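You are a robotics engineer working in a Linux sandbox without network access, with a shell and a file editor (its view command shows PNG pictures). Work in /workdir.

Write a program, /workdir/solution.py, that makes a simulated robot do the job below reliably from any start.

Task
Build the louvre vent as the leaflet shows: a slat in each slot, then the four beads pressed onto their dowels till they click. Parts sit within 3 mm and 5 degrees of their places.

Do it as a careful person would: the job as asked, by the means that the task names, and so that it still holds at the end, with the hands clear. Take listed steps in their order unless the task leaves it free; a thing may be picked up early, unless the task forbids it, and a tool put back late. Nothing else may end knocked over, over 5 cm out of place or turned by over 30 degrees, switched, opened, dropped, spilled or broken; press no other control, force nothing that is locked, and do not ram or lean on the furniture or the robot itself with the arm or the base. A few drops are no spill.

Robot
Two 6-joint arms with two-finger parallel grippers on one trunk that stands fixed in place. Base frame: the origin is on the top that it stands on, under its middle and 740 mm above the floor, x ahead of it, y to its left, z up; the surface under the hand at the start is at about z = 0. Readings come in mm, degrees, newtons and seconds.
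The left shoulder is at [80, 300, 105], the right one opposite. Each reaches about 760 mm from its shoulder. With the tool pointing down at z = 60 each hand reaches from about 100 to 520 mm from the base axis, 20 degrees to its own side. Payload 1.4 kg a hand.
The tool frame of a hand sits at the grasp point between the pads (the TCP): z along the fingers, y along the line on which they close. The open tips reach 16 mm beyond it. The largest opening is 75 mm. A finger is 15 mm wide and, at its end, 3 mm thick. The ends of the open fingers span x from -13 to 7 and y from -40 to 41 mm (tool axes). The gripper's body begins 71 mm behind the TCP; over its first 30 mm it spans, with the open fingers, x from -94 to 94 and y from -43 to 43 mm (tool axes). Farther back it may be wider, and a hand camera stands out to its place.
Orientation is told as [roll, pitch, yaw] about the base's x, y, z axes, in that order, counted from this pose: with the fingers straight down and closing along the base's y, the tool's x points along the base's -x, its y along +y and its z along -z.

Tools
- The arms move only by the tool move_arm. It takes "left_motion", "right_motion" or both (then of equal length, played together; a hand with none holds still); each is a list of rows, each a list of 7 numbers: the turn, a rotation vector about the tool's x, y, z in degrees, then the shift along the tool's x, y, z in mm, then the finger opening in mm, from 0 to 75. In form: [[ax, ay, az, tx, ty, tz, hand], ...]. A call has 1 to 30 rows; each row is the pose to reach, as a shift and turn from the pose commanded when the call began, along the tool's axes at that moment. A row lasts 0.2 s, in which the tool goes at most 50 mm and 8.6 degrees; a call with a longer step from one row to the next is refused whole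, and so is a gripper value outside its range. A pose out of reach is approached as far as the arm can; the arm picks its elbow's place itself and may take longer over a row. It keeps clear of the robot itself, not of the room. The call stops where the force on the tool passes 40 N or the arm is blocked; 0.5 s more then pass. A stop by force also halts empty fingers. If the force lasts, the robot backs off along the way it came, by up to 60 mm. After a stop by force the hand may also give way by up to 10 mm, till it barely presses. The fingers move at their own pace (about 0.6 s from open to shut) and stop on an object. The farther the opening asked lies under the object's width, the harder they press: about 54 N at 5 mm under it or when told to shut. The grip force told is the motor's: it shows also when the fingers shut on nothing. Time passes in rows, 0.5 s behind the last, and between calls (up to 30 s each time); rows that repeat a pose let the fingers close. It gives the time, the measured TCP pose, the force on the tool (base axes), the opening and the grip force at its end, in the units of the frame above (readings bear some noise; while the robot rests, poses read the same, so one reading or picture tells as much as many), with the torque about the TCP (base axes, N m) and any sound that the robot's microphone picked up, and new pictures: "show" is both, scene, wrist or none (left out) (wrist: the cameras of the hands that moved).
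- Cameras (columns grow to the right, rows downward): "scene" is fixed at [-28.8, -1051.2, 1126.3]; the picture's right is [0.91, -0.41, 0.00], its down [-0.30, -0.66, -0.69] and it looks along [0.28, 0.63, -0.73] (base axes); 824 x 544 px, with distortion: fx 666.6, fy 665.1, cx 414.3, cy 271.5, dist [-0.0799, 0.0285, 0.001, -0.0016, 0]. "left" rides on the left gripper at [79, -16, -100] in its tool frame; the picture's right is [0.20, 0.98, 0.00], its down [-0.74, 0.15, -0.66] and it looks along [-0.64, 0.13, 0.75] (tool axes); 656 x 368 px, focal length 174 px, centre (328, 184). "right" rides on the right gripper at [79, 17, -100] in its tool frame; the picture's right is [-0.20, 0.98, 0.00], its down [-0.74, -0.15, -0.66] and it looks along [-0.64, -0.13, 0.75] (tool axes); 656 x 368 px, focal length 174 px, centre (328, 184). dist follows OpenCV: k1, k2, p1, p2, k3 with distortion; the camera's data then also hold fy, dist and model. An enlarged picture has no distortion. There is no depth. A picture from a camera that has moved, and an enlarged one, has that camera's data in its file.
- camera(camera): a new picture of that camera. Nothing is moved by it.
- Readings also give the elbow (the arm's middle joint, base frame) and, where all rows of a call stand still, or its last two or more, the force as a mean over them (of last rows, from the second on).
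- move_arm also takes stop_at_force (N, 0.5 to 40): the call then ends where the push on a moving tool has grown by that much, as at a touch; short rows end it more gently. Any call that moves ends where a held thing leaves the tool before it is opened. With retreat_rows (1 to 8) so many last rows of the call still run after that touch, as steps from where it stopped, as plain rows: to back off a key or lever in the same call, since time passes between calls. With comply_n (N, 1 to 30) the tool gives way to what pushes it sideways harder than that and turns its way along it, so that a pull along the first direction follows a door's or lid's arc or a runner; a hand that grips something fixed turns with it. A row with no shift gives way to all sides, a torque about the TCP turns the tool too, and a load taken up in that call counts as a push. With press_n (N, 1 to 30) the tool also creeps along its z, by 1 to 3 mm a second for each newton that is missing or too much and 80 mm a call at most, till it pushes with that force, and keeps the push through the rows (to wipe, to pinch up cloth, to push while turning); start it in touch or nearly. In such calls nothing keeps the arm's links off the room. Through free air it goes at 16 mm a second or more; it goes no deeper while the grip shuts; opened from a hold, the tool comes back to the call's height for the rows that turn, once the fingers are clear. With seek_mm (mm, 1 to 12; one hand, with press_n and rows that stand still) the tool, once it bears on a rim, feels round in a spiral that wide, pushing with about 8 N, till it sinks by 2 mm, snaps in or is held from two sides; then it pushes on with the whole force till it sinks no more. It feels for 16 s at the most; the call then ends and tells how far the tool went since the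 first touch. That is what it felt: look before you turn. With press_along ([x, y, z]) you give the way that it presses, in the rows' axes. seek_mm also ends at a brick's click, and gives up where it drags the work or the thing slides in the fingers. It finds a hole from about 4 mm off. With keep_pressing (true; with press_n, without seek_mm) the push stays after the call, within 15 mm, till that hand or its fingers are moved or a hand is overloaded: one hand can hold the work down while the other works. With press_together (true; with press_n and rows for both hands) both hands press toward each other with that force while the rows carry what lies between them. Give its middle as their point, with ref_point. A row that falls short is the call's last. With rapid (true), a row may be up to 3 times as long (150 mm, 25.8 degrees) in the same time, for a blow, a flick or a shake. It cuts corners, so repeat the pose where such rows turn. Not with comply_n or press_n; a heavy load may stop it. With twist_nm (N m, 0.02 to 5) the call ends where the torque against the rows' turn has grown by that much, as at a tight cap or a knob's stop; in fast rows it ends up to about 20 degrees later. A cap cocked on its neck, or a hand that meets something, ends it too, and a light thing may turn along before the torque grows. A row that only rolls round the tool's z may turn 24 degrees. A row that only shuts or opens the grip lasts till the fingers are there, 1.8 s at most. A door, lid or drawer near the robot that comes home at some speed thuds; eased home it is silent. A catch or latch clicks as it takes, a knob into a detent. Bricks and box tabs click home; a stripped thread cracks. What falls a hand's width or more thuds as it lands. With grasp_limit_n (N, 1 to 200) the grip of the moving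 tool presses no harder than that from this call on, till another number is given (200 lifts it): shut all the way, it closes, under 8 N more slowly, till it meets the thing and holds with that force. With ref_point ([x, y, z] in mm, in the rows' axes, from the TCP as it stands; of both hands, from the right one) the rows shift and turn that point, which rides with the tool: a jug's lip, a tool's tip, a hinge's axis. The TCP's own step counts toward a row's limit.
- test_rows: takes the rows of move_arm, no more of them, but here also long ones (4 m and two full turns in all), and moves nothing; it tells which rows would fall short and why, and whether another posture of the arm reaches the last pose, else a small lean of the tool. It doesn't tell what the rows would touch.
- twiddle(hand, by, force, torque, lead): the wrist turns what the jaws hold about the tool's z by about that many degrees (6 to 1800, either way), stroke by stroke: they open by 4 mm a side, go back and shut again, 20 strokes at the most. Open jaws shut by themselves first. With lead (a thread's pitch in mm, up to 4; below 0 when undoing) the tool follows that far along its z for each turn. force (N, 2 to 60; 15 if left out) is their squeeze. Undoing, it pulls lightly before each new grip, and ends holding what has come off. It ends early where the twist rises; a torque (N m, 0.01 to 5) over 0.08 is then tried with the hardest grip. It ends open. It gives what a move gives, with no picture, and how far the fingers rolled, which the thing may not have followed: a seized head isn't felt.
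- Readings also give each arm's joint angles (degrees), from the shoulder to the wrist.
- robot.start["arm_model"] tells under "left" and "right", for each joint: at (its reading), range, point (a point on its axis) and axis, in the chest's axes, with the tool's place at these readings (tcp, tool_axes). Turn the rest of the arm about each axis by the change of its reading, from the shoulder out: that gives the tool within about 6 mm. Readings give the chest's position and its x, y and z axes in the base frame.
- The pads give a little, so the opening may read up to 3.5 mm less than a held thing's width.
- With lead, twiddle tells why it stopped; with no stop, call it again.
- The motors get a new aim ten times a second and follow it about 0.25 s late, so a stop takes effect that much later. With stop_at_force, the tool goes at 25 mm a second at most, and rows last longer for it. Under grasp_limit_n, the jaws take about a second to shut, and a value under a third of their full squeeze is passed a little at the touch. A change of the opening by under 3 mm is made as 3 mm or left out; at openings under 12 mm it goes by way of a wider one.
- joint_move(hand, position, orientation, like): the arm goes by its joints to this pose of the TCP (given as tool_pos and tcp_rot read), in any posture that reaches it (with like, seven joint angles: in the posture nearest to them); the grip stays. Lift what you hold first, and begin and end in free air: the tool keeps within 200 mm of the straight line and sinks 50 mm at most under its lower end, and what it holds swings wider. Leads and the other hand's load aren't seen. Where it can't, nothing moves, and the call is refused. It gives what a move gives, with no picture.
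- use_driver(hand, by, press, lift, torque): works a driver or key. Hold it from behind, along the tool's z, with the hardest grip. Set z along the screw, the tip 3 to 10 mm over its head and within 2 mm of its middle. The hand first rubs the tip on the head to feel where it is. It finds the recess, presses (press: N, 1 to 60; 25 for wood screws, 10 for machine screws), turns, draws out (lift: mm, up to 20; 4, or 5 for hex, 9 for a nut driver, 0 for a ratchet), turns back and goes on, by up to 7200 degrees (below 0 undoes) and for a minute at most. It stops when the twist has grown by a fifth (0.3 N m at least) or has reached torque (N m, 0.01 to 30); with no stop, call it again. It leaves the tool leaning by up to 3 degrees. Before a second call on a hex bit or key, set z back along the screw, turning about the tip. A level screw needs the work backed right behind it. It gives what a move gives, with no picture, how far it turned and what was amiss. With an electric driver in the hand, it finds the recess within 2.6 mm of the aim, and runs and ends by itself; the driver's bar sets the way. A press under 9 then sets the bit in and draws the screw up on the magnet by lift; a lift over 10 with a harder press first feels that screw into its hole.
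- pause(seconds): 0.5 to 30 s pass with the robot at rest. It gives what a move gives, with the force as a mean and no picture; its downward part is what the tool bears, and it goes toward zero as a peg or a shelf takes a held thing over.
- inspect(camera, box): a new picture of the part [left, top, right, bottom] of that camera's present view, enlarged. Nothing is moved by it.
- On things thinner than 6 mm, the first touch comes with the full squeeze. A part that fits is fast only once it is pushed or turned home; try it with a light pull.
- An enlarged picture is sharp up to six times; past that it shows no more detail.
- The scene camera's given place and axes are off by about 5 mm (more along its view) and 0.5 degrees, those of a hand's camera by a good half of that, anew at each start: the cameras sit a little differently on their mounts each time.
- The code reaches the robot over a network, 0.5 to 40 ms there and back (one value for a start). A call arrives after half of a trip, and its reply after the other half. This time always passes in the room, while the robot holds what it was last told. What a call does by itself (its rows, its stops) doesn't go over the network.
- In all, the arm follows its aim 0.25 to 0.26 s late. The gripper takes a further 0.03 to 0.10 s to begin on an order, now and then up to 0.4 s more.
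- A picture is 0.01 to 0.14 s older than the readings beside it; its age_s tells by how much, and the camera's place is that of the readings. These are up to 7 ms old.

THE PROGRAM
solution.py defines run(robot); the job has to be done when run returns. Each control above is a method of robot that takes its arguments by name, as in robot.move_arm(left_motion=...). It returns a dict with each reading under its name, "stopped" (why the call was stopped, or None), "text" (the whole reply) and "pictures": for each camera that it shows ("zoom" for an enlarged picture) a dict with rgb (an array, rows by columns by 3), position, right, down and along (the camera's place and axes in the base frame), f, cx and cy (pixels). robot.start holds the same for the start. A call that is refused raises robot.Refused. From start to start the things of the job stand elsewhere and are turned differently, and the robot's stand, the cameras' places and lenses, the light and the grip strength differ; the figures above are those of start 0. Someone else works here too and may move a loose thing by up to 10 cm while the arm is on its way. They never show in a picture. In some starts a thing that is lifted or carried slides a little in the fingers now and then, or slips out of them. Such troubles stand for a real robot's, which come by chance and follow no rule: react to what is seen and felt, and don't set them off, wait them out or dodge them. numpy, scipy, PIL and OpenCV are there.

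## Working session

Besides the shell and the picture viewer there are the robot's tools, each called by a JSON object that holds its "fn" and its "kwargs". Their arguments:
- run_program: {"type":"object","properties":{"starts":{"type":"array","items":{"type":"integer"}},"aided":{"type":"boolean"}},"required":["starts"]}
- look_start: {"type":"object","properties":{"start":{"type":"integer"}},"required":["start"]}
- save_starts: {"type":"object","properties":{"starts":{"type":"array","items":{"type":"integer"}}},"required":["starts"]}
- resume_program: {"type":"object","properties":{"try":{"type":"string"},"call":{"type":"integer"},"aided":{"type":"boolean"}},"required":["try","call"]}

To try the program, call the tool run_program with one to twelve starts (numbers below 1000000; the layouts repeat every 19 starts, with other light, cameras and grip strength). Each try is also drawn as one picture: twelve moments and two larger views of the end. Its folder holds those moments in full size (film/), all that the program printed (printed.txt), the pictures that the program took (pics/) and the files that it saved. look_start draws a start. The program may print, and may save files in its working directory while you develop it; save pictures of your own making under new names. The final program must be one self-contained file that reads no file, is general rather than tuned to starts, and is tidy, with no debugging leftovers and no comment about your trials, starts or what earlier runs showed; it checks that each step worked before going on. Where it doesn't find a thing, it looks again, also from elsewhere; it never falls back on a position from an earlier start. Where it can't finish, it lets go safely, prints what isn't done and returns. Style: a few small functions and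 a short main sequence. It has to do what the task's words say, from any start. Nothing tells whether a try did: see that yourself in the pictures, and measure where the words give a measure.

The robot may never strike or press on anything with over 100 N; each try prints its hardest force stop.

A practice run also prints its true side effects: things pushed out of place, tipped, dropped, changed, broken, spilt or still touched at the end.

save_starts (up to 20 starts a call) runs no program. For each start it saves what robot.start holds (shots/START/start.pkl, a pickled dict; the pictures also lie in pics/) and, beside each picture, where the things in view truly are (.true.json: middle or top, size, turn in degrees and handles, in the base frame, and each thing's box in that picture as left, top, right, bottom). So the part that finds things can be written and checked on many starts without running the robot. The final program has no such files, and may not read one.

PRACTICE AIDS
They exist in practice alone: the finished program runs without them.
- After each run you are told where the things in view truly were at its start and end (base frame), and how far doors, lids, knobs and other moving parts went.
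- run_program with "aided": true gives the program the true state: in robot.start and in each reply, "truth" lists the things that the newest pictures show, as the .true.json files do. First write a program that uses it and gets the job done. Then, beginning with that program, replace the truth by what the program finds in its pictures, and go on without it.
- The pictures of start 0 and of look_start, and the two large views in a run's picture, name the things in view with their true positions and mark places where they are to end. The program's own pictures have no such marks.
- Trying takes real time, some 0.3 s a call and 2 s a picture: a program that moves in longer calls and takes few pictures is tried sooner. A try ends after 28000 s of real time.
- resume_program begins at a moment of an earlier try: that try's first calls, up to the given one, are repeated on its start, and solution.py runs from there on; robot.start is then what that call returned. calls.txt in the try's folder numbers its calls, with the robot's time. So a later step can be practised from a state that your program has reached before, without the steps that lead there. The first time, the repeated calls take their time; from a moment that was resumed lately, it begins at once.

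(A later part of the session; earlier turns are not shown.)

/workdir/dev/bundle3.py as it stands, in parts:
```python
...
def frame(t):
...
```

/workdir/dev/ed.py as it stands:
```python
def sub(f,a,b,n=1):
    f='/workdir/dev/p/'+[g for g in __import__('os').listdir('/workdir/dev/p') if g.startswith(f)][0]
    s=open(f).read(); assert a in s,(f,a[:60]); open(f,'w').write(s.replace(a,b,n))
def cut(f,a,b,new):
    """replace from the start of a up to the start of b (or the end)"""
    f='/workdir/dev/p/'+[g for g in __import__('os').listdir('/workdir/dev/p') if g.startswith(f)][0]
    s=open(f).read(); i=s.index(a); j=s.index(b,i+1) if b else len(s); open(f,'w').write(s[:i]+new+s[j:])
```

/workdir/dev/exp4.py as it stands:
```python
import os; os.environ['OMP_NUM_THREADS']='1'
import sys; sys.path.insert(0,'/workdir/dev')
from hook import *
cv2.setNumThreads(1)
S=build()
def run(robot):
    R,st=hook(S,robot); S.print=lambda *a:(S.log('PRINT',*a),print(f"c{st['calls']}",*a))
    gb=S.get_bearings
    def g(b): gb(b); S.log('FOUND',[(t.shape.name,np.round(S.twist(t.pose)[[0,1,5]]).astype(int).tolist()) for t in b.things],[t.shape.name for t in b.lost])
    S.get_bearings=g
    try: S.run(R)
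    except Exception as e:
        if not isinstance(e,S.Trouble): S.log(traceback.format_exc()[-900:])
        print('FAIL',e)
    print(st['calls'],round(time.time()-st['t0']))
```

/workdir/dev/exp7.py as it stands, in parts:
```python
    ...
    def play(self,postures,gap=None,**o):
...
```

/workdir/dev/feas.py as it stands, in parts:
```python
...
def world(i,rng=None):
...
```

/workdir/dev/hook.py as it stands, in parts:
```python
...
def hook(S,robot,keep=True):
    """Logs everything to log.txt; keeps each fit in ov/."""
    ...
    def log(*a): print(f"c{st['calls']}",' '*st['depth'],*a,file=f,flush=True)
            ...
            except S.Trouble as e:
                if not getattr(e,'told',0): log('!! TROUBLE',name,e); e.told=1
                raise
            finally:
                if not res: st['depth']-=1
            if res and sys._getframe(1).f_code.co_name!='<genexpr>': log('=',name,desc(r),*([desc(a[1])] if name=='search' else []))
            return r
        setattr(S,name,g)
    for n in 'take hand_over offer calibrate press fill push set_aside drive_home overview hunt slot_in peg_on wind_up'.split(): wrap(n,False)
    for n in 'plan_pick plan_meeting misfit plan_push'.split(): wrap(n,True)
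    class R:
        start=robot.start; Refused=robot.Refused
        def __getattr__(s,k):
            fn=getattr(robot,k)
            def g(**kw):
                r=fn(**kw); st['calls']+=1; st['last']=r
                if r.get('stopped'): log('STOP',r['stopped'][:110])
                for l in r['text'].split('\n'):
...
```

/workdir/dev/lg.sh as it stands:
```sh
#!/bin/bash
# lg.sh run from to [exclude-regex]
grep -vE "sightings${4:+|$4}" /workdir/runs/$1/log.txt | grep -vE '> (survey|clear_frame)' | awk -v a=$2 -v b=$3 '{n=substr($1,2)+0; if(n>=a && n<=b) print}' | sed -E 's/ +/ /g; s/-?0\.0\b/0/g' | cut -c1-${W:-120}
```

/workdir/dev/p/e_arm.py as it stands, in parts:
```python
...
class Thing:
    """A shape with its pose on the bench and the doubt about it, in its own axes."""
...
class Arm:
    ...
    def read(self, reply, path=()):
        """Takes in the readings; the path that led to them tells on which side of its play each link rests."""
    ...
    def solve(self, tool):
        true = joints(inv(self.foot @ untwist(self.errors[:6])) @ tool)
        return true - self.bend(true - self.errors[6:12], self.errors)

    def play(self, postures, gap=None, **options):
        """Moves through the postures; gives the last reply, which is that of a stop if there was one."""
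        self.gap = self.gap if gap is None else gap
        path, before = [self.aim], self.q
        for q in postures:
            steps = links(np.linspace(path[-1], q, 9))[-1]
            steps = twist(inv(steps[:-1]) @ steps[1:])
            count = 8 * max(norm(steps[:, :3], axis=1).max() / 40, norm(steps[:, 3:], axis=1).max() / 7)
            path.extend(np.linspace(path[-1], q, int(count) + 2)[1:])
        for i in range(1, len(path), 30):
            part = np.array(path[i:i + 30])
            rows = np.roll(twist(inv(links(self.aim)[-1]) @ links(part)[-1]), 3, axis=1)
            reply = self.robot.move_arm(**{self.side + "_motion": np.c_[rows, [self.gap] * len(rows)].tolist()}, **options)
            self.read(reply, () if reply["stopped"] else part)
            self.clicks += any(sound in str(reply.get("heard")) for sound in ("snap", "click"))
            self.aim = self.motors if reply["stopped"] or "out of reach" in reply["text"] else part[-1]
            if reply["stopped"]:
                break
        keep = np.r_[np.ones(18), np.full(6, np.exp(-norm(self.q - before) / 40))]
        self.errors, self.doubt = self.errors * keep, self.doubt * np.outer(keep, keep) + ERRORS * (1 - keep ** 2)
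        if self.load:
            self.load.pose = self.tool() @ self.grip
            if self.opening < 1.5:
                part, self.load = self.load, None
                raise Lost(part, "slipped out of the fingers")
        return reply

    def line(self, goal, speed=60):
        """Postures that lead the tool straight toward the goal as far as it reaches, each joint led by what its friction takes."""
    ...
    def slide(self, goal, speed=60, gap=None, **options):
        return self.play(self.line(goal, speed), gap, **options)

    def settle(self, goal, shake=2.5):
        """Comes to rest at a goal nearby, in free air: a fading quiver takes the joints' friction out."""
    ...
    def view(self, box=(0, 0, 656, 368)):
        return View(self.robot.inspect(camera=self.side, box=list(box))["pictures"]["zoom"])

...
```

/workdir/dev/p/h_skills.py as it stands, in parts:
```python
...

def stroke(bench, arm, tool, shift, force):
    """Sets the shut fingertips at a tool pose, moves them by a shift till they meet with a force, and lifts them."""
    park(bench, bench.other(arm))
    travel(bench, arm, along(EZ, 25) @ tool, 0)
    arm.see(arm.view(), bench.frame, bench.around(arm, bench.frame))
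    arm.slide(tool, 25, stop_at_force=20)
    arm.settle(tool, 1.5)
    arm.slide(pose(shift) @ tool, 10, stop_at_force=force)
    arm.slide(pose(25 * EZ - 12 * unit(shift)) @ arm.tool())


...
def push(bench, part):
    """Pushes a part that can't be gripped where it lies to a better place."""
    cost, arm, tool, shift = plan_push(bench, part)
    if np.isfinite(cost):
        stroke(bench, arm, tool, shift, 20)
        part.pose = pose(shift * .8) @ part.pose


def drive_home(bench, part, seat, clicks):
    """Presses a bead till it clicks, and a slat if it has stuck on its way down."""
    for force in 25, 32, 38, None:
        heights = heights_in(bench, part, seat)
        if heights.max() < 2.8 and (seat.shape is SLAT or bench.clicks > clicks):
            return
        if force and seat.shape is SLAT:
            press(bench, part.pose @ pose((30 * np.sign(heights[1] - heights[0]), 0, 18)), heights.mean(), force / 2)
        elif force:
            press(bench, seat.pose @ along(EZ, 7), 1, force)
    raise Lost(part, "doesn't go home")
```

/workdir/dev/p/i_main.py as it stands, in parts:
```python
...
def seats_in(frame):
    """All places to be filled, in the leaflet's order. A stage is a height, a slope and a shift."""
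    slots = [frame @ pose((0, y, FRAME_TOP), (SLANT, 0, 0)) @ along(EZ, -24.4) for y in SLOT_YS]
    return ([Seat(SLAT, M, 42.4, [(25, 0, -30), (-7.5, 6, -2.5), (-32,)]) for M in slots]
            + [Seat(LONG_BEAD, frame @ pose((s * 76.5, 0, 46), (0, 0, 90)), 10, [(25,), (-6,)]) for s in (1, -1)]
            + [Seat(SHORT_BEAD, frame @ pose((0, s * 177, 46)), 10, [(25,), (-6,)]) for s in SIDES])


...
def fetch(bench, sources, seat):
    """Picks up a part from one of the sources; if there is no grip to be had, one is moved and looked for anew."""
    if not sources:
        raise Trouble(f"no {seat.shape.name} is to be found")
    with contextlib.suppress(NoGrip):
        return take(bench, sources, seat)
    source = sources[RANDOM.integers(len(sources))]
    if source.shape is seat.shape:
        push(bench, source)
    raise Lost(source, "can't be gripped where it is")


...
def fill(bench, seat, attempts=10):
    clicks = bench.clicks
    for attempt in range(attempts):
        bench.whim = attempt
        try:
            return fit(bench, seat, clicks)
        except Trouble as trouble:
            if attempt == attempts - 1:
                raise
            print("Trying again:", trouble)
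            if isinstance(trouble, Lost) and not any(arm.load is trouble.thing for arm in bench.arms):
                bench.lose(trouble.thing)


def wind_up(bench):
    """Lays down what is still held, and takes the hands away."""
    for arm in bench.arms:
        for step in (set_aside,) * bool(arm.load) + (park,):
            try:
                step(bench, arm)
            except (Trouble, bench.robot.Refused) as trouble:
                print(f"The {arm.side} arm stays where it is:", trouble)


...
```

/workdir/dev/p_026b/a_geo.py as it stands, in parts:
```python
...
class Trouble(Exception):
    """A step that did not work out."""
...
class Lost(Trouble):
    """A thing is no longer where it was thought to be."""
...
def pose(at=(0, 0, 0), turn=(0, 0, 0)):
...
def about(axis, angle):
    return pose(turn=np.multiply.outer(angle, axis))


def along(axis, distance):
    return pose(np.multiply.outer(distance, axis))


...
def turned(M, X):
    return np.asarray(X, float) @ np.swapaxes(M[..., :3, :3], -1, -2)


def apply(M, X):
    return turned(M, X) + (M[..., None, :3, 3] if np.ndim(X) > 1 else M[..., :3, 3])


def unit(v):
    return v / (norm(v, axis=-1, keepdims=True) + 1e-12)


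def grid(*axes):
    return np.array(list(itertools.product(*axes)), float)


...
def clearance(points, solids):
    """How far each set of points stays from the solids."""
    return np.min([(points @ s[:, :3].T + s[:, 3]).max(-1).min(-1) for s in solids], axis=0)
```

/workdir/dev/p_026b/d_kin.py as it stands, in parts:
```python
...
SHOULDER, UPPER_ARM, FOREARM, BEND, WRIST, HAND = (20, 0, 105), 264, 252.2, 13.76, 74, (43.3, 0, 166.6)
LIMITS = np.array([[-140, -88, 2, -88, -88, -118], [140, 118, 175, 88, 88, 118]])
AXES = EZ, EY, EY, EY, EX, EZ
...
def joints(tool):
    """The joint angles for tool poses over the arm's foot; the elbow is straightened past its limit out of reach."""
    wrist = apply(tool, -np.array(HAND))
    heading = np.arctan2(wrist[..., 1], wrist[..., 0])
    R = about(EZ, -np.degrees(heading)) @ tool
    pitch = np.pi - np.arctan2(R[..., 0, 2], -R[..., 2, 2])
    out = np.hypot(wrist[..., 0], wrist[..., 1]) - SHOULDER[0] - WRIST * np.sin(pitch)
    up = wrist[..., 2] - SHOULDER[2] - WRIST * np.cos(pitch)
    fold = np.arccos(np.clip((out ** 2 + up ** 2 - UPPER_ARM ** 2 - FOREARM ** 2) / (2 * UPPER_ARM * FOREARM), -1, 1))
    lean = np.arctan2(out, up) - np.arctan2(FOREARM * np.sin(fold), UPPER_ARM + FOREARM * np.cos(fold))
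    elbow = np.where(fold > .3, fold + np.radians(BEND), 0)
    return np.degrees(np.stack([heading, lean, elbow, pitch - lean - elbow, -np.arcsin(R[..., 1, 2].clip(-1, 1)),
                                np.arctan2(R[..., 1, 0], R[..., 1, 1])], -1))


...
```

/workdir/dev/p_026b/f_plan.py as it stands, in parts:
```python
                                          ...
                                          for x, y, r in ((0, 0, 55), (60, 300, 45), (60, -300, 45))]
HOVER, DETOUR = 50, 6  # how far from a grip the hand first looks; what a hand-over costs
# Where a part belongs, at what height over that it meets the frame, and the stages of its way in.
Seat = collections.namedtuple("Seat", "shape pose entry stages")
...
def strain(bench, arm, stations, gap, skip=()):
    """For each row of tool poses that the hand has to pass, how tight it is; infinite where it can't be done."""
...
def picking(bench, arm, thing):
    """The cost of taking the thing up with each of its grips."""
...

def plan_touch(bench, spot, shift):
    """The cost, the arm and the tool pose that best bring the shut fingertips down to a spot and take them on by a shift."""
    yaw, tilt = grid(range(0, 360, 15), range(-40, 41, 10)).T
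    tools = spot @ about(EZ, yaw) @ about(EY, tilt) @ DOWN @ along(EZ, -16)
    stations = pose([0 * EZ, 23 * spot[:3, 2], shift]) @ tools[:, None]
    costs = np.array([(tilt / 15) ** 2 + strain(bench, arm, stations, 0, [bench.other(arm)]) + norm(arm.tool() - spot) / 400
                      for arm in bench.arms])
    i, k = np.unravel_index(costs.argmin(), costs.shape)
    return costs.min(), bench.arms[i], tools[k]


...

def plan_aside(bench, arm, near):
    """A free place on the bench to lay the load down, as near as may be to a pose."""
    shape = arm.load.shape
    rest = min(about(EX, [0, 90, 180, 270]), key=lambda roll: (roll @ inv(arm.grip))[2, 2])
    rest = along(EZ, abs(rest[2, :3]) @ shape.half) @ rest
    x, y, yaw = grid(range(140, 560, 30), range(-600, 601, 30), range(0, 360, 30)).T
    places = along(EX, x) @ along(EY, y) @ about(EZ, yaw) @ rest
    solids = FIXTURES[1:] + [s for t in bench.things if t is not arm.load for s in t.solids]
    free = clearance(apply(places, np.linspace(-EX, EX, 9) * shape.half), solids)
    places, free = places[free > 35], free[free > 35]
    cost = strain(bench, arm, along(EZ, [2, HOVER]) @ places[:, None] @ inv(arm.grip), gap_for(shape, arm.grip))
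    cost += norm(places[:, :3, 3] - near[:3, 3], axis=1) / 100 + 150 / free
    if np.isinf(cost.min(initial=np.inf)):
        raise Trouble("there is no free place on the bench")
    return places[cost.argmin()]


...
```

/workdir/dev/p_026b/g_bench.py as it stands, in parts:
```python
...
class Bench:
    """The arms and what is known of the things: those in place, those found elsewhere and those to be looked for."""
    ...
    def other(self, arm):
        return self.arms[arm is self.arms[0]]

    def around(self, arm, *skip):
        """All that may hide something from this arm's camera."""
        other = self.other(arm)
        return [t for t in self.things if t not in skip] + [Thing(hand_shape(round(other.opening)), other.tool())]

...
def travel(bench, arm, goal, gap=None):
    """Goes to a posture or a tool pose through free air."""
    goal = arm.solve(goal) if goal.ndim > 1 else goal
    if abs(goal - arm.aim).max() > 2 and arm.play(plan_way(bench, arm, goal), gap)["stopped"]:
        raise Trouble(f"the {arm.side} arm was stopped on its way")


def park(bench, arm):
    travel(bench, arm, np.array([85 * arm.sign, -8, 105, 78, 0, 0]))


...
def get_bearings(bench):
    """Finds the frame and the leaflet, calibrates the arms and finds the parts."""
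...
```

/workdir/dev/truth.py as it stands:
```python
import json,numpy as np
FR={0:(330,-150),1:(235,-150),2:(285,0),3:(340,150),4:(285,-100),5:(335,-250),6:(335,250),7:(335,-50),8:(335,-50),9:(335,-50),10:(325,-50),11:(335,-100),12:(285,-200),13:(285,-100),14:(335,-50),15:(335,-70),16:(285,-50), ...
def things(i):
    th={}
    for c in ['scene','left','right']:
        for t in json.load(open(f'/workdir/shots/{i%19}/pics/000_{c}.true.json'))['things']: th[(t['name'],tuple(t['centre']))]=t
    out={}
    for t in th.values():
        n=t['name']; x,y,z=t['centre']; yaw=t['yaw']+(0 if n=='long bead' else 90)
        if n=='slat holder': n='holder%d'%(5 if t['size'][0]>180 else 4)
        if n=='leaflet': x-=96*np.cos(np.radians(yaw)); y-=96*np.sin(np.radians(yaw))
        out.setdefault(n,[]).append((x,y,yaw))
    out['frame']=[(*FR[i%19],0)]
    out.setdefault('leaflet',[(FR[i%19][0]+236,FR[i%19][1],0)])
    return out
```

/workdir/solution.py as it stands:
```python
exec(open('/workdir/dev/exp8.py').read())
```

```bash
cd /workdir/dev; cat > /tmp/e.py <<'EOF'
from ed import *
cut('f','def plan_touch(','def plan_aside(','''def plan_touch(bench, spot, *shifts):
    """The cost, the arm and the tool pose that best bring the shut fingertips over a spot, and over it shifted."""
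    yaw, tilt = grid(range(0, 360, 15), range(-40, 41, 10)).T
    tools = spot @ along(EZ, POISE) @ about(EZ, yaw) @ about(EY, tilt) @ DOWN @ along(EZ, -16)
    stations = along(spot[:3, 2], [0, 23, -POISE]) @ tools[:, None]
    costs = np.array([np.max([strain(bench, arm, M @ stations, 0, [bench.other(arm)]) for M in pose([0 * EZ, *shifts])], 0)
                      + (tilt / 15) ** 2 + norm(arm.tool() - spot) / 400 for arm in bench.arms])
    i, k = np.unravel_index(costs.argmin(), costs.shape)
    return costs.min(), bench.arms[i], tools[k]


def plan_drag(bench, part):
    """The like for dragging a part by its top to where it is easier to grip; and how far the hand then moves."""
    solids, half, plans = FIXTURES[1:] + [s for t in bench.things if t is not part for s in t.solids], part.shape.half, []
    tops = pose(apply(part.pose, np.outer((0, -.7, .7), half * EX)) + abs(part.pose[2, 1:3]) @ half[1:] * EZ)
    top = tops[np.argmin([plan_touch(bench, top)[0] + 3 * bool(k) for k, top in enumerate(tops)])]
    for way, length in itertools.product(turned(about(EZ, range(0, 360, 45)), unit(part.pose[:3, 0] * (1, 1, 0))), (20, 50, 90)):
        moved = along(way, np.linspace(0, length, 5)) @ part.pose
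        free = clearance(apply(moved, part.shape.edges["at"][::3]), solids)
        if free.min() > min(free[0] - 1, 10):
            cost, arm, tool = plan_touch(bench, top, way * (length + LAG))
            after = min(picking(bench, hand, Thing(part.shape, moved[-1])).min() for hand in bench.arms)
            cost = cost / 3 + min(after, 15) + 6 * np.exp(-free[-1] / 20) + norm((moved[-1] - arm.foot)[:3, 3]) / 50
            plans.append((cost, arm, tool, way * (length + LAG)))
    return min(plans, key=lambda plan: plan[0], default=(np.inf, None, None, None))


''')
sub('f','''HOVER, DETOUR = 50, 6  # how far from a grip the hand first looks; what a hand-over costs
''','''HOVER, POISE = 50, 12  # how far from a grip the hand first looks; how far over a spot it comes to rest before pressing
LAG, DETOUR = 16, 6  # how far a dragged part trails the hand's command; what a hand-over costs
''')
cut('h','def stroke(','def drive_home(','''@contextlib.contextmanager
def fingertips_at(bench, arm, tool):
    """Brings the shut fingertips to rest at a tool pose, and afterwards lifts them."""
    park(bench, bench.other(arm))
    travel(bench, arm, along(EZ, 25) @ tool, 0)
    arm.see(arm.view(), bench.frame, bench.around(arm, bench.frame))
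    arm.slide(tool, 25, stop_at_force=20)
    arm.settle(tool, 1.5)
    yield
    arm.slide(along(EZ, 25) @ arm.tool() @ along(EZ, -POISE))


def press(bench, spot, give, force):
    """Presses on a spot, against its z, that should give way by so much."""
    cost, arm, tool = plan_touch(bench, spot)
    if np.isinf(cost):
        raise Trouble("no hand can press there")
    with fingertips_at(bench, arm, tool):
        arm.slide(along(spot[:3, 2], -POISE - give - .7 * force) @ tool, 10, stop_at_force=force)


def drag(bench, part):
    """Bears lightly on a part that can't be gripped where it lies, and draws it to a better place."""
    cost, arm, tool, shift = plan_drag(bench, part)
    if np.isfinite(cost):
        with fingertips_at(bench, arm, tool):
            arm.play(arm.solve(along(shift, np.linspace(0, 1, 12)) @ along(EZ, -POISE - 9) @ tool), stop_at_force=25)
        part.pose = pose(shift - LAG * unit(shift)) @ part.pose


''')
sub('i','        push(bench, source)','        drag(bench, source)')
EOF
PYTHONPATH=.:$PYTHONPATH python3 /tmp/e.py; sed -i 's/press fill push/press fill drag/; s/misfit plan_push/misfit plan_drag/' hook.py; cat exp7.py; grep -n "push" *.py | head
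```

```text
exec(open('/workdir/dev/exp4.py').read().replace('def run(','def run0('))
def run(robot):
    rng=np.random.default_rng(int(time.time()*1000)%10**6); orig=S.Arm.play; T=dict(load=None,n=0,left=5,drag=set())
    def play(self,postures,gap=None,**o):
        if self.load:
            if T['load'] is not self.load or T['n']==-99:
                T['load']=self.load; T['n']=(1 if rng.random()<.45 else rng.integers(2,14)) if rng.random()<.35 and T['left'] else -100
            T['n']-=1
            if T['n']==0:
                T['left']-=1; T['n']=-99; load=self.load; self.load=None; k=rng.integers(len(postures)//3+1,len(postures)+1)
                orig(self,postures[:k],gap,**o); orig(self,[self.aim]*2,self.opening+6); self.load=load
                S.print('DROP',load.shape.name,sys._getframe(1).f_code.co_name,sys._getframe(2).f_code.co_name,(self.tool()@self.grip)[:3,3].round())
                return orig(self,[self.aim]*2,0)
        return orig(self,postures,gap,**o)
    S.Arm.play=play; pp=S.plan_pick
    def plan_pick(b,arms,sources,seat):
        if seat.shape is not S.SLAT and seat.shape.name not in T['drag']: T['drag'].add(seat.shape.name); raise S.NoGrip('test')
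        return pp(b,arms,sources,seat)
    S.plan_pick=plan_pick; fd=S.Bench.find
    def find(b,t,M,d):
        if t.stray: S.print('found',t.shape.name,(M-t.pose)[:3,3].round(),'z',M[2,3].round(),'up',M[2,:3].round(1),sys._getframe(1).f_code.co_name)
        fd(b,t,M,d)
    S.Bench.find=find
    run0(robot)
t17.py:5:    t.pose=pose((x,y,6),(0,0,yaw)); t0=time.time(); c=min(picking(b,a,t).min() for a in b.arms); k,a,tool,sh=plan_push(b,t)
```

```bash
cd /workdir/dev; cat > t17.py <<'EOF'
from feas import *
rng=np.random.default_rng(0)
for i,k,x,y,yaw in [(2,0,285+95+13,-20,90),(2,0,285+95+22,-60,92),(0,0,330+95+16,-150,90),(0,1,566,-150,90),(2,2,285,195+14,0),(2,2,285-95-14,0,90),(2,2,660,200,100),(2,2,120,230,10),(7,0,150,0,90)]:
    b=world(i,rng); t=[t for t in b.loose if 'bead' in t.shape.name][k]
    t.pose=pose((x,y,6),(0,0,yaw)); t0=time.time(); c=min(picking(b,a,t).min() for a in b.arms); k,a,tool,sh=plan_drag(b,t)
    print(i,t.shape.name,x,y,yaw,'pick',round(c,1),'drag',round(k,1),a and (a.side,tool[:3,3].round(),sh.round(),round(min(picking(b,h,Thing(t.shape,pose(sh-LAG*unit(sh))@t.pose)).min() for h in b.arms if not b.loose.count(t) or not b.loose.remove(t)),1)),f'{time.time()-t0:.0f}s')
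EOF
python3 t17.py & python3 mock.py 5 18; wait
```

```text
5 13 ho 3 34s {('r', -20, -2): 1, ('r', -10, -1): 4, ('r', 0, 0): 4} {} 
2 long bead 393 -20 90 pick inf drag 13.6 ('right', array([393., -23.,  40.]), array([ 47., -47.,   0.]), np.float64(0.8)) 6s
2 long bead 402 -60 92 pick 7.2 drag 13.4 ('right', array([402., -60.,  40.]), array([ 48., -45.,   0.]), np.float64(0.8)) 5s
0 long bead 441 -150 90 pick inf drag 12.3 ('right', array([ 441., -150.,   40.]), array([ 47., -47.,   0.]), np.float64(0.9)) 5s
0 long bead 566 -150 90 pick inf drag 15.6 ('right', array([ 565., -153.,   40.]), array([-47., -47.,   0.]), np.float64(1.0)) 3s
2 short bead 285 209 0 pick inf drag 11.5 ('left', array([285., 209.,  40.]), array([-106.,    0.,    0.]), np.float64(2.3)) 4s
2 short bead 176 0 90 pick inf drag 8.1 ('right', array([176.,  -0.,  40.]), array([-66.,   0.,   0.]), np.float64(0.7)) 10s
2 short bead 660 200 100 pick inf drag inf ('left', array([650., 200.,  36.]), array([-6., 35.,  0.]), np.float64(inf)) 1s
2 short bead 120 230 10 pick inf drag 6.0 ('left', array([125., 230.,  39.]), array([-61., -87.,   0.]), np.float64(0.7)) 5s
7 long bead 150 0 90 pick 0.9 drag 7.1 ('left', array([150.,   0.,  40.]), array([  0., 106.,   0.]), np.float64(0.7)) 13s
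18 13 ho 4 36s {('r', 0, 0): 8, ('r', 10, 1): 1} {} 
```

```bash
cd /workdir/dev; cat > exp8.py <<'EOF'
exec(open('/workdir/dev/exp4.py').read().replace('def run(','def run0('))
globals().update({k:v for k,v in S.__dict__.items() if not k.startswith('__') and k not in('run','drag')})
def mv(bench,part,shift):
    cost,arm,tool=plan_touch(bench,pose(part.pose[:3,3]+6*EZ),shift)
    if np.isinf(cost): return print('no mv')
    with fingertips_at(bench,arm,tool): arm.play(arm.solve(along(shift,np.linspace(0,1,12))@along(EZ,-21)@tool),stop_at_force=25)
def run(robot):
    R,st=hook(S,robot); b=Bench(R); S.print=lambda *a:(S.log('PRINT',*a),print(f"c{st['calls']}",*a)); S.get_bearings(b)
    A,B=sorted((t for t in b.loose if t.shape is LONG_BEAD),key=lambda t:norm((t.pose-b.frame.pose)[:2,3]))
    rel=apply(inv(b.frame.pose),A.pose[:3,3]); u=b.frame.pose[:3,0]*np.sign(rel[0])
    mv(b,A,-u*(abs(rel[0])-107+16)); mv(b,B,B.pose[:3,0]*75)
    for seat in seats_in(b.frame.pose)[9:11]: S.fill(b,seat)
    S.wind_up(b)
EOF
```

```text
(no output)
```

{"fn": "run_program", "kwargs": {"starts": [2,14]}}

```text
start 2: the program ran to its end; ended at 563 s after 204 calls; force stops 0; side effects: none; picture: runs/028_start2/film.png
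truly, at the start (base frame, mm): louvre slat middle [256.0, 434.0, 28.0], turned -101.0 degrees; louvre slat middle [248.0, 393.0, 28.0], turned -101.0 degrees; louvre slat middle [240.0, 351.0, 28.0], turned -101.0 degrees; louvre slat middle [232.0, 310.0, 28.0], turned -101.0 degrees; louvre slat middle [224.0, 269.0, 28.0], turned -101.0 degrees; louvre slat middle [302.0, -302.0, 28.0], turned -126.0 degrees; louvre slat middle [278.0, -335.0, 28.0], turned -126.0 degrees; louvre slat middle [253.0, -369.0, 28.0], turned -126.0 degrees; louvre slat middle [228.0, -403.0, 28.0], turned -126.0 degrees; long bead middle [431.0, -56.0, 6.0], turned -90.0 degrees; short bead middle [389.0, 539.0, 6.0], turned -72.0 degrees; long bead middle [478.0, -14.0, 6.0], turned -88.0 degrees; short bead middle [515.0, -343.0, 6.0], turned 61.0 degrees; slat holder middle [265.0, -352.0, 11.0], turned -126.0 degrees; slat holder middle [240.0, 351.0, 11.0], turned -101.0 degrees; leaflet middle [618.0, -1.0, 133.0], turned -89.0 degrees
truly, at the end (base frame, mm): louvre slat middle [256.0, 434.0, 28.0], turned -101.0 degrees; louvre slat middle [248.0, 393.0, 28.0], turned -101.0 degrees; louvre slat middle [240.0, 351.0, 28.0], turned -101.0 degrees; louvre slat middle [232.0, 310.0, 28.0], turned -101.0 degrees; louvre slat middle [224.0, 269.0, 28.0], turned -101.0 degrees; louvre slat middle [302.0, -302.0, 28.0], turned -126.0 degrees; louvre slat middle [278.0, -335.0, 28.0], turned -126.0 degrees; louvre slat middle [253.0, -369.0, 28.0], turned -126.0 degrees; louvre slat middle [228.0, -403.0, 28.0], turned -126.0 degrees; long bead middle [361.0, 0.0, 46.0], turned -90.0 degrees; short bead middle [389.0, 539.0, 6.0], turned -72.0 degrees; long bead middle [208.0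, 0.0, 46.0], turned -90.0 degrees; short bead middle [515.0, -343.0, 6.0], turned 61.0 degrees; slat holder middle [240.0, 351.0, 11.0], turned -101.0 degrees; slat holder middle [265.0, -352.0, 11.0], turned -126.0 degrees
no mv
c143 Trying again: the long bead is not where it was

start 14: the program crashed; ended at 362 s after 131 calls; force stops 0; side effects: none; picture: runs/028_start14/film.png
truly, at the start (base frame, mm): louvre slat middle [301.0, 416.0, 28.0], turned -67.0 degrees; louvre slat middle [318.0, 377.0, 28.0], turned -67.0 degrees; louvre slat middle [334.0, 339.0, 28.0], turned -67.0 degrees; louvre slat middle [351.0, 300.0, 28.0], turned -67.0 degrees; louvre slat middle [367.0, 262.0, 28.0], turned -67.0 degrees; louvre slat middle [190.0, -295.0, 28.0], turned -70.0 degrees; louvre slat middle [204.0, -334.0, 28.0], turned -70.0 degrees; louvre slat middle [219.0, -373.0, 28.0], turned -70.0 degrees; louvre slat middle [233.0, -413.0, 28.0], turned -70.0 degrees; long bead middle [475.0, -51.0, 6.0], turned -90.0 degrees; short bead middle [605.0, 314.0, 6.0], turned 153.0 degrees; long bead middle [518.0, -26.0, 6.0], turned -89.0 degrees; short bead middle [473.0, -426.0, 6.0], turned -105.0 degrees; slat holder middle [334.0, 339.0, 11.0], turned -67.0 degrees; slat holder middle [211.0, -354.0, 11.0], turned -70.0 degrees; leaflet middle [666.0, -36.0, 133.0], turned -88.0 degrees
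truly, at the end (base frame, mm): louvre slat middle [301.0, 416.0, 28.0], turned -67.0 degrees; louvre slat middle [318.0, 377.0, 28.0], turned -67.0 degrees; louvre slat middle [334.0, 339.0, 28.0], turned -67.0 degrees; louvre slat middle [351.0, 300.0, 28.0], turned -67.0 degrees; louvre slat middle [367.0, 262.0, 28.0], turned -67.0 degrees; louvre slat middle [190.0, -295.0, 28.0], turned -70.0 degrees; louvre slat middle [204.0, -334.0, 28.0], turned -70.0 degrees; louvre slat middle [219.0, -373.0, 28.0], turned -70.0 degrees; louvre slat middle [233.0, -413.0, 28.0], turned -70.0 degrees; long bead middle [411.0, -50.0, 46.0], turned -90.0 degrees; short bead middle [605.0, 314.0, 6.0], turned 153.0 degrees; long bead middle [538.0, -82.0, 6.0], turned -89.0 degrees; short bead middle [473.0, -426.0, 6.0], turned -105.0 degrees; leaflet middle [676.0, -31.0, 133.0], turned -90.0 degrees; slat holder middle [334.0, 339.0, 11.0], turned -67.0 degrees
no mv
c115 Trying again: the long bead is not where it was
c125 Trying again: the right arm is at the end of its reach
c127 Trying again: the long bead is not where it was
Traceback (most recent call last):
  File "<string>", line 12, in run
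  File "/workdir/dev/hook.py", line 33, in g
    try: r=fn(*a,**k)
           ~~^^^^^^^^
  File "/tmp/sol_8786.py", line 1411, in fill
    return fit(bench, seat, clicks)
  File "/tmp/sol_8786.py", line 1394, in fit
    search(bench, seat)
    ~~~~~~^^^^^^^^^^^^^
  File "/tmp/sol_8786.py", line 1060, in search
    hunt(bench, part, part.pose, seat.pose)
    ~~~~^^^^^^^^^^^^^^^^^^^^^^^^^^^^^^^^^^^
  File "/workdir/dev/hook.py", line 33, in g
    try: r=fn(*a,**k)
           ~~^^^^^^^^
  File "/tmp/sol_8786.py", line 1022, in hunt
    look_at(bench, arm, (*near[:2, 3], 20), (0, 0, (yaw + 105) % 210 - 105), 120)
    ~~~~~~~^^^^^^^^^^^^^^^^^^^^^^^^^^^^^^^^^^^^^^^^^^^^^^^^^^^^^^^^^^^^^^^^^^^^^^
  File "/tmp/sol_8786.py", line 980, in look_at
    travel(bench, arm, plan_look(bench, arm, point, turn, distance), 18)
    ~~~~~~^^^^^^^^^^^^^^^^^^^^^^^^^^^^^^^^^^^^^^^^^^^^^^^^^^^^^^^^^^^^^^
  File "/tmp/sol_8786.py", line 970, in travel
    if abs(goal - arm.aim).max() > 2 and arm.play(plan_way(bench, arm, goal), gap)["stopped"]:
                                         ~~~~~~~~^^^^^^^^^^^^^^^^^^^^^^^^^^^^^^^^^
  File "/tmp/sol_8786.py", line 605, in play
    reply = self.robot.move_arm(**{self.side + "_motion": np.c_[rows, [self.gap] * len(rows)].tolist()}, **options)
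  File "/workdir/dev/hook.py", line 49, in g
    r=fn(**kw); st['calls']+=1; st['last']=r
Refused: row 1 steps farther than a row can; nothing moved
```

```bash
cd /workdir/dev; cat lq.sh; grep -v "locate_in_all\|sightings\|misfit" ../runs/028_start14/log.txt | sed -n '/^c[4-9][0-9] \|^c1[0-9][0-9] /p' | cut -c1-170 | tail -90
```

```text
#!/bin/bash
W=${W:-130} /workdir/dev/lg.sh $1 $2 $3 "locate_in_all" | awk '/see_load/{printf "%s:%s ", $2,($6 ~ /^[0-9]/)?$6:$7; next} /see frame/{printf "F%s ", $6; next} {print}' | cut -c1-190
c44  > overview 300 120 t221
c55  L245 p25 see frame 0.91 -1.0 -3.0 -4.7 0.1 0.2 0.2
c59  > fill seat long bead@[420, -50, 46] t318
c59   > take seat long bead@[420, -50, 46] t318
c59    = plan_pick right long bead@[483, -52, 6] long bead@[483, -52, 6] [-43, 0, 29, -177, 0, 31]
c62    L246 p26 see long bead 0.90 -0.3 1.0 0.7 0.1 0.1 -0.1
c62    = plan_pick right long bead@[484, -52, 6] long bead@[484, -52, 6] [-43, 0, 29, -177, 0, 31]
c64    L247 p27 see long bead 0.91 0.0 0.2 -0.9 -0.1 0.0 0.0
c72    L248 p28 see_load long bead 0.88 -0.9 0.1 1.0 0.0 0.2 -0.1
c72   > offer right seat long bead@[420, -50, 46] t361
c74    L249 p29 see_load long bead 0.57 0.2 0.1 0.3 0.0 -0.3 0.0
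c74    L250 p29 see_load long bead 0.59 0.2 0.1 0.3 0.0 -0.4 0.0
c74    L251 p29 see_load long bead 0.72 -2.0 -0.0 2.6 -0.1 0.3 -0.1
c74    L252 p29 see_load long bead 0.70 -2.8 0.0 -5.5 -0.2 10.2 -0.1
c74    L253 p29 see_load long bead 0.72 -2.1 0.0 10.6 0.1 -9.7 -0.1
c74    L254 p29 see_load long bead 0.51 2.6 0.2 1.7 0.2 9.3 0.1
c74    L255 p29 see_load long bead 0.51 1.1 -0.2 -3.4 -0.1 -9.4 -0.2
c74    L256 p29 see_load long bead 0.36 9.6 0.1 0.7 -0.0 5.5 0.2
c74    L257 p29 see_load long bead 0.33 -2.0 -0.3 -4.2 -0.2 -5.5 -0.5
c74    L258 p29 see frame 0.96 0.9 -0.9 -1.0 0.2 0.1 -0.0
c74    > peg_on right seat long bead@[420, -50, 46] t372
c79     L259 p30 see_load long bead 0.65 0.4 0.3 -0.6 -0.1 0.1 -0.2
c79     L260 p30 see_load long bead 0.65 0.4 0.3 -0.6 -0.1 0.1 -0.2
c79     L261 p30 see_load long bead 0.86 2.0 0.1 -2.2 0.1 -0.3 0.1
c79     L262 p30 see frame 0.89 -0.7 0.4 -0.4 0.1 0.1 0.1
c82     L263 p31 see_load long bead 0.84 -0.2 0.0 0.3 0.1 -0.0 -0.1
c82     L264 p31 see frame 0.86 -0.1 0.8 0.5 0.1 0.0 0.0
c85     L265 p32 see_load long bead 0.84 -0.1 0.0 0.4 0.1 -0.2 -0.0
c85     L266 p32 see frame 0.88 -0.6 -0.0 -0.2 0.0 0.1 -0.0
c88     L267 p33 see_load long bead 0.64 -0.0 -0.0 0.0 0.0 0.0 0.0
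c88     L268 p33 see_load long bead 0.64 -0.0 -0.0 0.0 -0.0 0.0 0.0
c88     L269 p33 see_load long bead 0.78 -1.4 0.0 1.5 0.0 0.5 0.1
c88     L270 p33 see_load long bead 0.65 -0.1 0.1 -3.2 0.1 7.5 0.1
c88     L271 p33 see_load long bead 0.74 -1.7 0.1 9.5 0.1 -9.5 0.1
c88     L272 p33 see_load long bead 0.64 -2.2 0.1 -11.1 0.1 17.4 0.1
c88     L273 p33 see_load long bead 0.52 0.6 -0.2 -3.6 -0.1 -9.3 -0.1
c88     L274 p33 see_load long bead 0.49 0.4 0.1 0.3 -0.3 1.3 0.4
c88     L275 p33 see_load long bead 0.44 0.3 -0.4 0.0 -0.3 -0.8 -0.5
c88     L276 p33 see frame 0.75 0.8 0.0 -0.1 0.1 -0.1 -0.0
c99     L277 p34 see_load long bead 0.82 0.1 -0.0 -0.2 -0.1 -0.2 -0.1
c99     L278 p34 see frame 0.93 1.1 -1.0 0.1 -0.0 -0.1 -0.0
c101   > drive_home long bead@[419, -49, 49] seat long bead@[420, -50, 46] 0 t477
c104    L279 p35 see frame 0.86 -0.1 0.6 0.4 0.0 0.1 -0.2
c104    L280 p35 see long bead 0.70 -0.0 -0.2 -0.4 0.2 -0.2 0.1
c104    > press [420, -50, 53, 0, 0, 90] 1 25 t491
c106     L281 p36 see frame 0.79 0.2 -1.0 -0.1 -0.1 -0.0 -0.1
c109     STOP stopped in row 16 (right hand): the force on the tool changed by as much as was asked; the commanded pose now 
c109     TXT heard: snap
c112    L282 p37 see frame 0.84 -0.6 1.0 0.8 0.1 -0.0 0.1
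c112    L283 p37 see long bead 0.73 -0.3 0.0 -1.4 -0.3 -0.1 0.0
c112  > fill seat long bead@[267, -51, 46] t523
c112   > take seat long bead@[267, -51, 46] t523
c112    = plan_pick right long bead@[527, -26, 6] long bead@[527, -26, 6] [-39, 0, 38, -174, 0, 47]
c115    L284 p38 see long bead 0.27 2.5 17.6 -0.5 0.0 -0.1 0.1
c115    !! TROUBLE take the long bead is not where it was
c115   PRINT Trying again: the long bead is not where it was
c115   > hunt long bead@[527, -26, 6] [527, -26, 6, 0, 0, -89] [267, -51, 46, 0, 0, 90] t536
c117    L285 p39 see frame 0.71 1.1 -0.2 1.0 0.1 -0.2 0.0
c119    L286 p40 see frame 0.71 0.6 0.0 0.7 0.1 -0.1 -0.2
c121    L287 p41 see frame 0.87 -0.8 1.0 0.3 0.1 0.1 -0.0
c121   > take seat long bead@[267, -51, 46] t587
c121    = plan_pick right long bead@[546, -82, 7] long bead@[546, -82, 7] [-39, 0, 38, -174, 0, 47]
c124    L360 p42 see long bead 0.88 1.3 -0.9 -0.9 -0.6 -0.5 -0.3
c124    = plan_pick right long bead@[546, -82, 7] long bead@[546, -82, 7] [-43, 0, 29, -177, 0, 31]
c125    TXT right hand out of reach, approached as far as the arm can: row 8 (row 8: joint 4 at its end (1 is at the shoulder); short by 18.0 mm and 3.0 degrees)
c125    !! TROUBLE take the right arm is at the end of its reach
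c125   PRINT Trying again: the right arm is at the end of its reach
c125   > take seat long bead@[267, -51, 46] t634
c125    = plan_pick right long bead@[546, -82, 7] long bead@[546, -82, 7] [-50, 0, 58, -169, 0, 62]
c126    TXT right hand out of reach, approached as far as the arm can: row 6 (row 6: the arm can't take that pose from this posture; short by 9.0 mm and 2.0 degrees)
c127    L361 p43 see long bead 0.01 0.1 0.2 0.1 0.0 0.0 -0.0
c127    !! TROUBLE take the long bead is not where it was
c127   PRINT Trying again: the long bead is not where it was
c127   > hunt long bead@[546, -82, 7] [546, -82, 7, 1, -1, -89] [267, -51, 46, 0, 0, 90] t640
c128    TXT right hand out of reach, approached as far as the arm can: row 1 (row 1: the arm can't take that pose from this posture; short by 8.0 mm and 0.0 degrees)
c129    L362 p44 see frame 0.03 3.9 -1.5 -2.8 -0.2 -0.4 -0.2
c130    TXT right hand out of reach, approached as far as the arm can: row 11 (row 11: the arm can't take that pose from this posture; short by 2.0 mm and 4.0 degrees)
```

```bash
cd /workdir/runs/028_start14; ls; sed -n '123,135p' calls.txt | cut -c1-600; ls film | head -20
```

```text
calls.txt
film
film.png
log.txt
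ov
pics
printed.txt
solution.py
123 352.1 s move_arm
124 352.1 s inspect
125 354.7 s move_arm
126 356.8 s move_arm
127 356.8 s inspect
128 358.4 s move_arm
129 358.4 s inspect
130 362.2 s move_arm
00_0s.png
01_23s.png
02_34s.png
03_58s.png
04_99s.png
05_118s.png
06_149s.png
07_181s.png
08_220s.png
09_263s.png
10_295s.png
11_362s.png
```

```bash
cd /workdir/dev; python3 show.py 028_start14 360 361 362; grep -h "TXT.*reach" ../runs/02*/log.txt | cut -c1-200 | head -20
```

```text
c125    TXT right hand out of reach, approached as far as the arm can: row 8 (row 8: joint 4 at its end (1 is at the shoulder); short by 18.0 mm and 3.0 degrees)
c126    TXT right hand out of reach, approached as far as the arm can: row 6 (row 6: the arm can't take that pose from this posture; short by 9.0 mm and 2.0 degrees)
c128    TXT right hand out of reach, approached as far as the arm can: row 1 (row 1: the arm can't take that pose from this posture; short by 8.0 mm and 0.0 degrees)
c130    TXT right hand out of reach, approached as far as the arm can: row 11 (row 11: the arm can't take that pose from this posture; short by 2.0 mm and 4.0 degrees)
```

View /workdir/v/a.png

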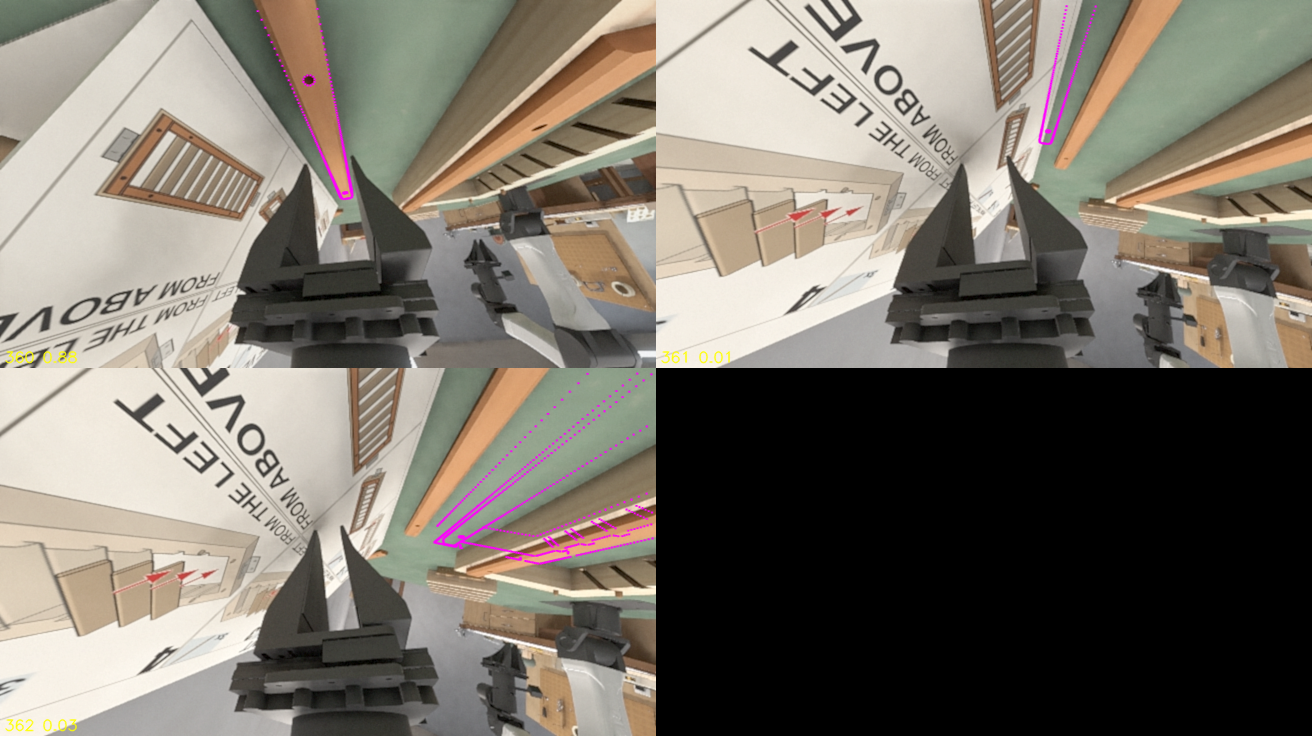

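```bash
cd /workdir/dev; cat > /tmp/e.py <<'EOF'
from ed import *
sub('d','[-140, -88, 2, -88, -88, -118]','[-140, -88, 26, -88, -88, -118]')
sub('d','''foot; the elbow is straightened past its limit out of reach."""''','''foot; out of reach, the elbow is straightened past its limit."""''')
sub('d','np.where(fold > .3, fold + np.radians(BEND), 0)','fold + np.radians(BEND)')
sub('e','''            self.aim = self.motors if reply["stopped"] or "out of reach" in reply["text"] else part[-1]
            if reply["stopped"]:
                break
''','''            fell_short = "out of reach" in reply["text"]
            self.aim = self.motors if reply["stopped"] or fell_short else part[-1]
            if reply["stopped"] or fell_short:
                break
''')
sub('e','''                raise Lost(part, "slipped out of the fingers")
''','''                raise Lost(part, "slipped out of the fingers")
        if fell_short:
            raise Trouble(f"the {self.side} arm fell short")
''')
sub('i','''        except Trouble as trouble:
            if attempt == attempts - 1:''','''        except (Trouble, bench.robot.Refused) as trouble:
            if attempt == attempts - 1:''')
EOF
PYTHONPATH=.:$PYTHONPATH python3 /tmp/e.py; (python3 mock.py 0 1 2 3 4 5 6 7 8 9 | cut -c1-250) & python3 mock.py 10 11 12 13 14 15 16 17 18 | cut -c1-250; wait
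```

```text
10 13 ho 5 43s {('r', 0, 0): 9} {} 
11 13 ho 7 50s {('r', 0, 0): 6, ('r', -10, 14): 1, ('r', -20, 26): 1, ('r', 0, 15): 1} {} 
12 13 ho 1 43s {('r', -10, -1): 2, ('r', 0, 0): 5, ('r', -10, 14): 1, ('r', 10, 1): 1} {} 
13 13 ho 5 45s {('r', 0, 0): 8, ('r', 10, 1): 1} {} 
14 13 ho 9 44s {('r', 0, 0): 7, ('r', 0, 15): 2} {} 
15 13 ho 4 37s {('r', 0, 0): 9} {} 
16 13 ho 7 47s {('r', 0, 0): 9} {} 
17 13 ho 5 37s {('r', 0, 0): 8, ('r', 0, 15): 1} {} 
18 13 ho 4 46s {('r', 0, 0): 8, ('r', 10, 1): 1} {} 
0 13 ho 5 40s {('r', -10, -1): 1, ('r', 0, 0): 8} {} 
1 13 ho 3 46s {('r', 0, 0): 8, ('r', 10, 1): 1} {} 
2 13 ho 5 49s {('r', 0, 0): 9} {} 
3 13 ho 0 45s {('r', 0, 0): 4, ('l', -20, -2): 2, ('l', -10, 14): 1, ('l', -10, -1): 2} {} 
4 13 ho 5 45s {('r', 0, 0): 8, ('r', 0, 15): 1} {} 
5 13 ho 3 34s {('r', -20, -2): 1, ('r', -10, -1): 4, ('r', 0, 0): 4} {} 
6 13 ho 0 32s {('r', 0, 0): 4, ('l', -10, -1): 5} {} 
7 13 ho 5 37s {('r', 0, 0): 9} {} 
8 13 ho 5 42s {('r', 0, 0): 9} {} 
9 13 ho 5 37s {('r', 0, 0): 9} {} 
```

```bash
cd /workdir/dev; sed -i 's/plan_touch(bench,pose(part.pose\[:3,3\]+6\*EZ),shift)/plan_touch(bench,pose(part.pose[:3,3]+6*EZ),shift*.4)/' exp8.py
```

```text
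(no output)
```

{"fn": "run_program", "kwargs": {"starts": [14,12]}}

```text
start 14: the program ran to its end; ended at 639 s after 230 calls; force stops 0; side effects: none; picture: runs/029_start14/film.png
truly, at the start (base frame, mm): louvre slat middle [301.0, 416.0, 28.0], turned -67.0 degrees; louvre slat middle [318.0, 377.0, 28.0], turned -67.0 degrees; louvre slat middle [334.0, 339.0, 28.0], turned -67.0 degrees; louvre slat middle [351.0, 300.0, 28.0], turned -67.0 degrees; louvre slat middle [367.0, 262.0, 28.0], turned -67.0 degrees; louvre slat middle [190.0, -295.0, 28.0], turned -70.0 degrees; louvre slat middle [204.0, -334.0, 28.0], turned -70.0 degrees; louvre slat middle [219.0, -373.0, 28.0], turned -70.0 degrees; louvre slat middle [233.0, -413.0, 28.0], turned -70.0 degrees; long bead middle [475.0, -51.0, 6.0], turned -90.0 degrees; short bead middle [605.0, 314.0, 6.0], turned 153.0 degrees; long bead middle [518.0, -26.0, 6.0], turned -89.0 degrees; short bead middle [473.0, -426.0, 6.0], turned -105.0 degrees; slat holder middle [334.0, 339.0, 11.0], turned -67.0 degrees; slat holder middle [211.0, -354.0, 11.0], turned -70.0 degrees; leaflet middle [666.0, -36.0, 133.0], turned -88.0 degrees
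truly, at the end (base frame, mm): louvre slat middle [301.0, 416.0, 28.0], turned -67.0 degrees; louvre slat middle [318.0, 377.0, 28.0], turned -67.0 degrees; louvre slat middle [334.0, 339.0, 28.0], turned -67.0 degrees; louvre slat middle [351.0, 300.0, 28.0], turned -67.0 degrees; louvre slat middle [367.0, 262.0, 28.0], turned -67.0 degrees; louvre slat middle [190.0, -295.0, 28.0], turned -70.0 degrees; louvre slat middle [204.0, -334.0, 28.0], turned -70.0 degrees; louvre slat middle [219.0, -373.0, 28.0], turned -70.0 degrees; louvre slat middle [233.0, -413.0, 28.0], turned -70.0 degrees; long bead middle [258.0, -50.0, 46.0], turned -90.0 degrees; short bead middle [605.0, 314.0, 6.0], turned 153.0 degrees; long bead middle [411.0, -50.0, 46.0], turned -90.0 degrees; short bead middle [473.0, -426.0, 6.0], turned -105.0 degrees; slat holder middle [211.0, -354.0, 11.0], turned -70.0 degrees; slat holder middle [334.0, 339.0, 11.0], turned -67.0 degrees
c90 Trying again: the long bead can't be gripped where it is
c100 Trying again: the long bead is not where it was

start 12: the program ran to its end; ended at 366 s after 146 calls; force stops 0; side effects: none; picture: runs/029_start12/film.png
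truly, at the start (base frame, mm): louvre slat middle [234.0, 227.0, 28.0], turned -82.0 degrees; louvre slat middle [240.0, 186.0, 28.0], turned -82.0 degrees; louvre slat middle [246.0, 144.0, 28.0], turned -82.0 degrees; louvre slat middle [252.0, 103.0, 28.0], turned -82.0 degrees; louvre slat middle [258.0, 61.0, 28.0], turned -82.0 degrees; louvre slat middle [274.0, -480.0, 28.0], turned -107.0 degrees; louvre slat middle [262.0, -520.0, 28.0], turned -107.0 degrees; louvre slat middle [250.0, -560.0, 28.0], turned -107.0 degrees; louvre slat middle [238.0, -601.0, 28.0], turned -107.0 degrees; long bead middle [425.0, -164.0, 6.0], turned -94.0 degrees; short bead middle [270.0, 331.0, 6.0], turned 81.0 degrees; long bead middle [483.0, -216.0, 6.0], turned -90.0 degrees; short bead middle [517.0, -470.0, 6.0], turned -101.0 degrees; leaflet middle [620.0, -206.0, 133.0], turned -89.0 degrees; slat holder middle [246.0, 144.0, 11.0], turned -82.0 degrees; slat holder middle [256.0, -540.0, 11.0], turned -107.0 degrees
truly, at the end (base frame, mm): louvre slat middle [234.0, 227.0, 28.0], turned -82.0 degrees; louvre slat middle [240.0, 186.0, 28.0], turned -82.0 degrees; louvre slat middle [246.0, 144.0, 28.0], turned -82.0 degrees; louvre slat middle [252.0, 103.0, 28.0], turned -82.0 degrees; louvre slat middle [258.0, 61.0, 28.0], turned -82.0 degrees; louvre slat middle [274.0, -480.0, 28.0], turned -107.0 degrees; louvre slat middle [262.0, -520.0, 28.0], turned -107.0 degrees; louvre slat middle [250.0, -560.0, 28.0], turned -107.0 degrees; louvre slat middle [238.0, -601.0, 28.0], turned -107.0 degrees; long bead middle [361.0, -200.0, 46.0], turned -90.0 degrees; short bead middle [270.0, 331.0, 6.0], turned 81.0 degrees; long bead middle [208.0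, -200.0, 46.0], turned 90.0 degrees; short bead middle [517.0, -470.0, 6.0], turned -101.0 degrees; slat holder middle [256.0, -540.0, 11.0], turned -107.0 degrees; slat holder middle [246.0, 144.0, 11.0], turned -82.0 degrees
c90 Trying again: the long bead is not where it was
```

```bash
cd /workdir/dev; echo "exec(open('/workdir/dev/exp4.py').read())" > ../solution.py; rm -rf ../runs/023* ../runs/027* ../runs/028*; df -h /workdir | tail -1
```

```text
/dev/vda        252G  6.4G   75G   8% /
```

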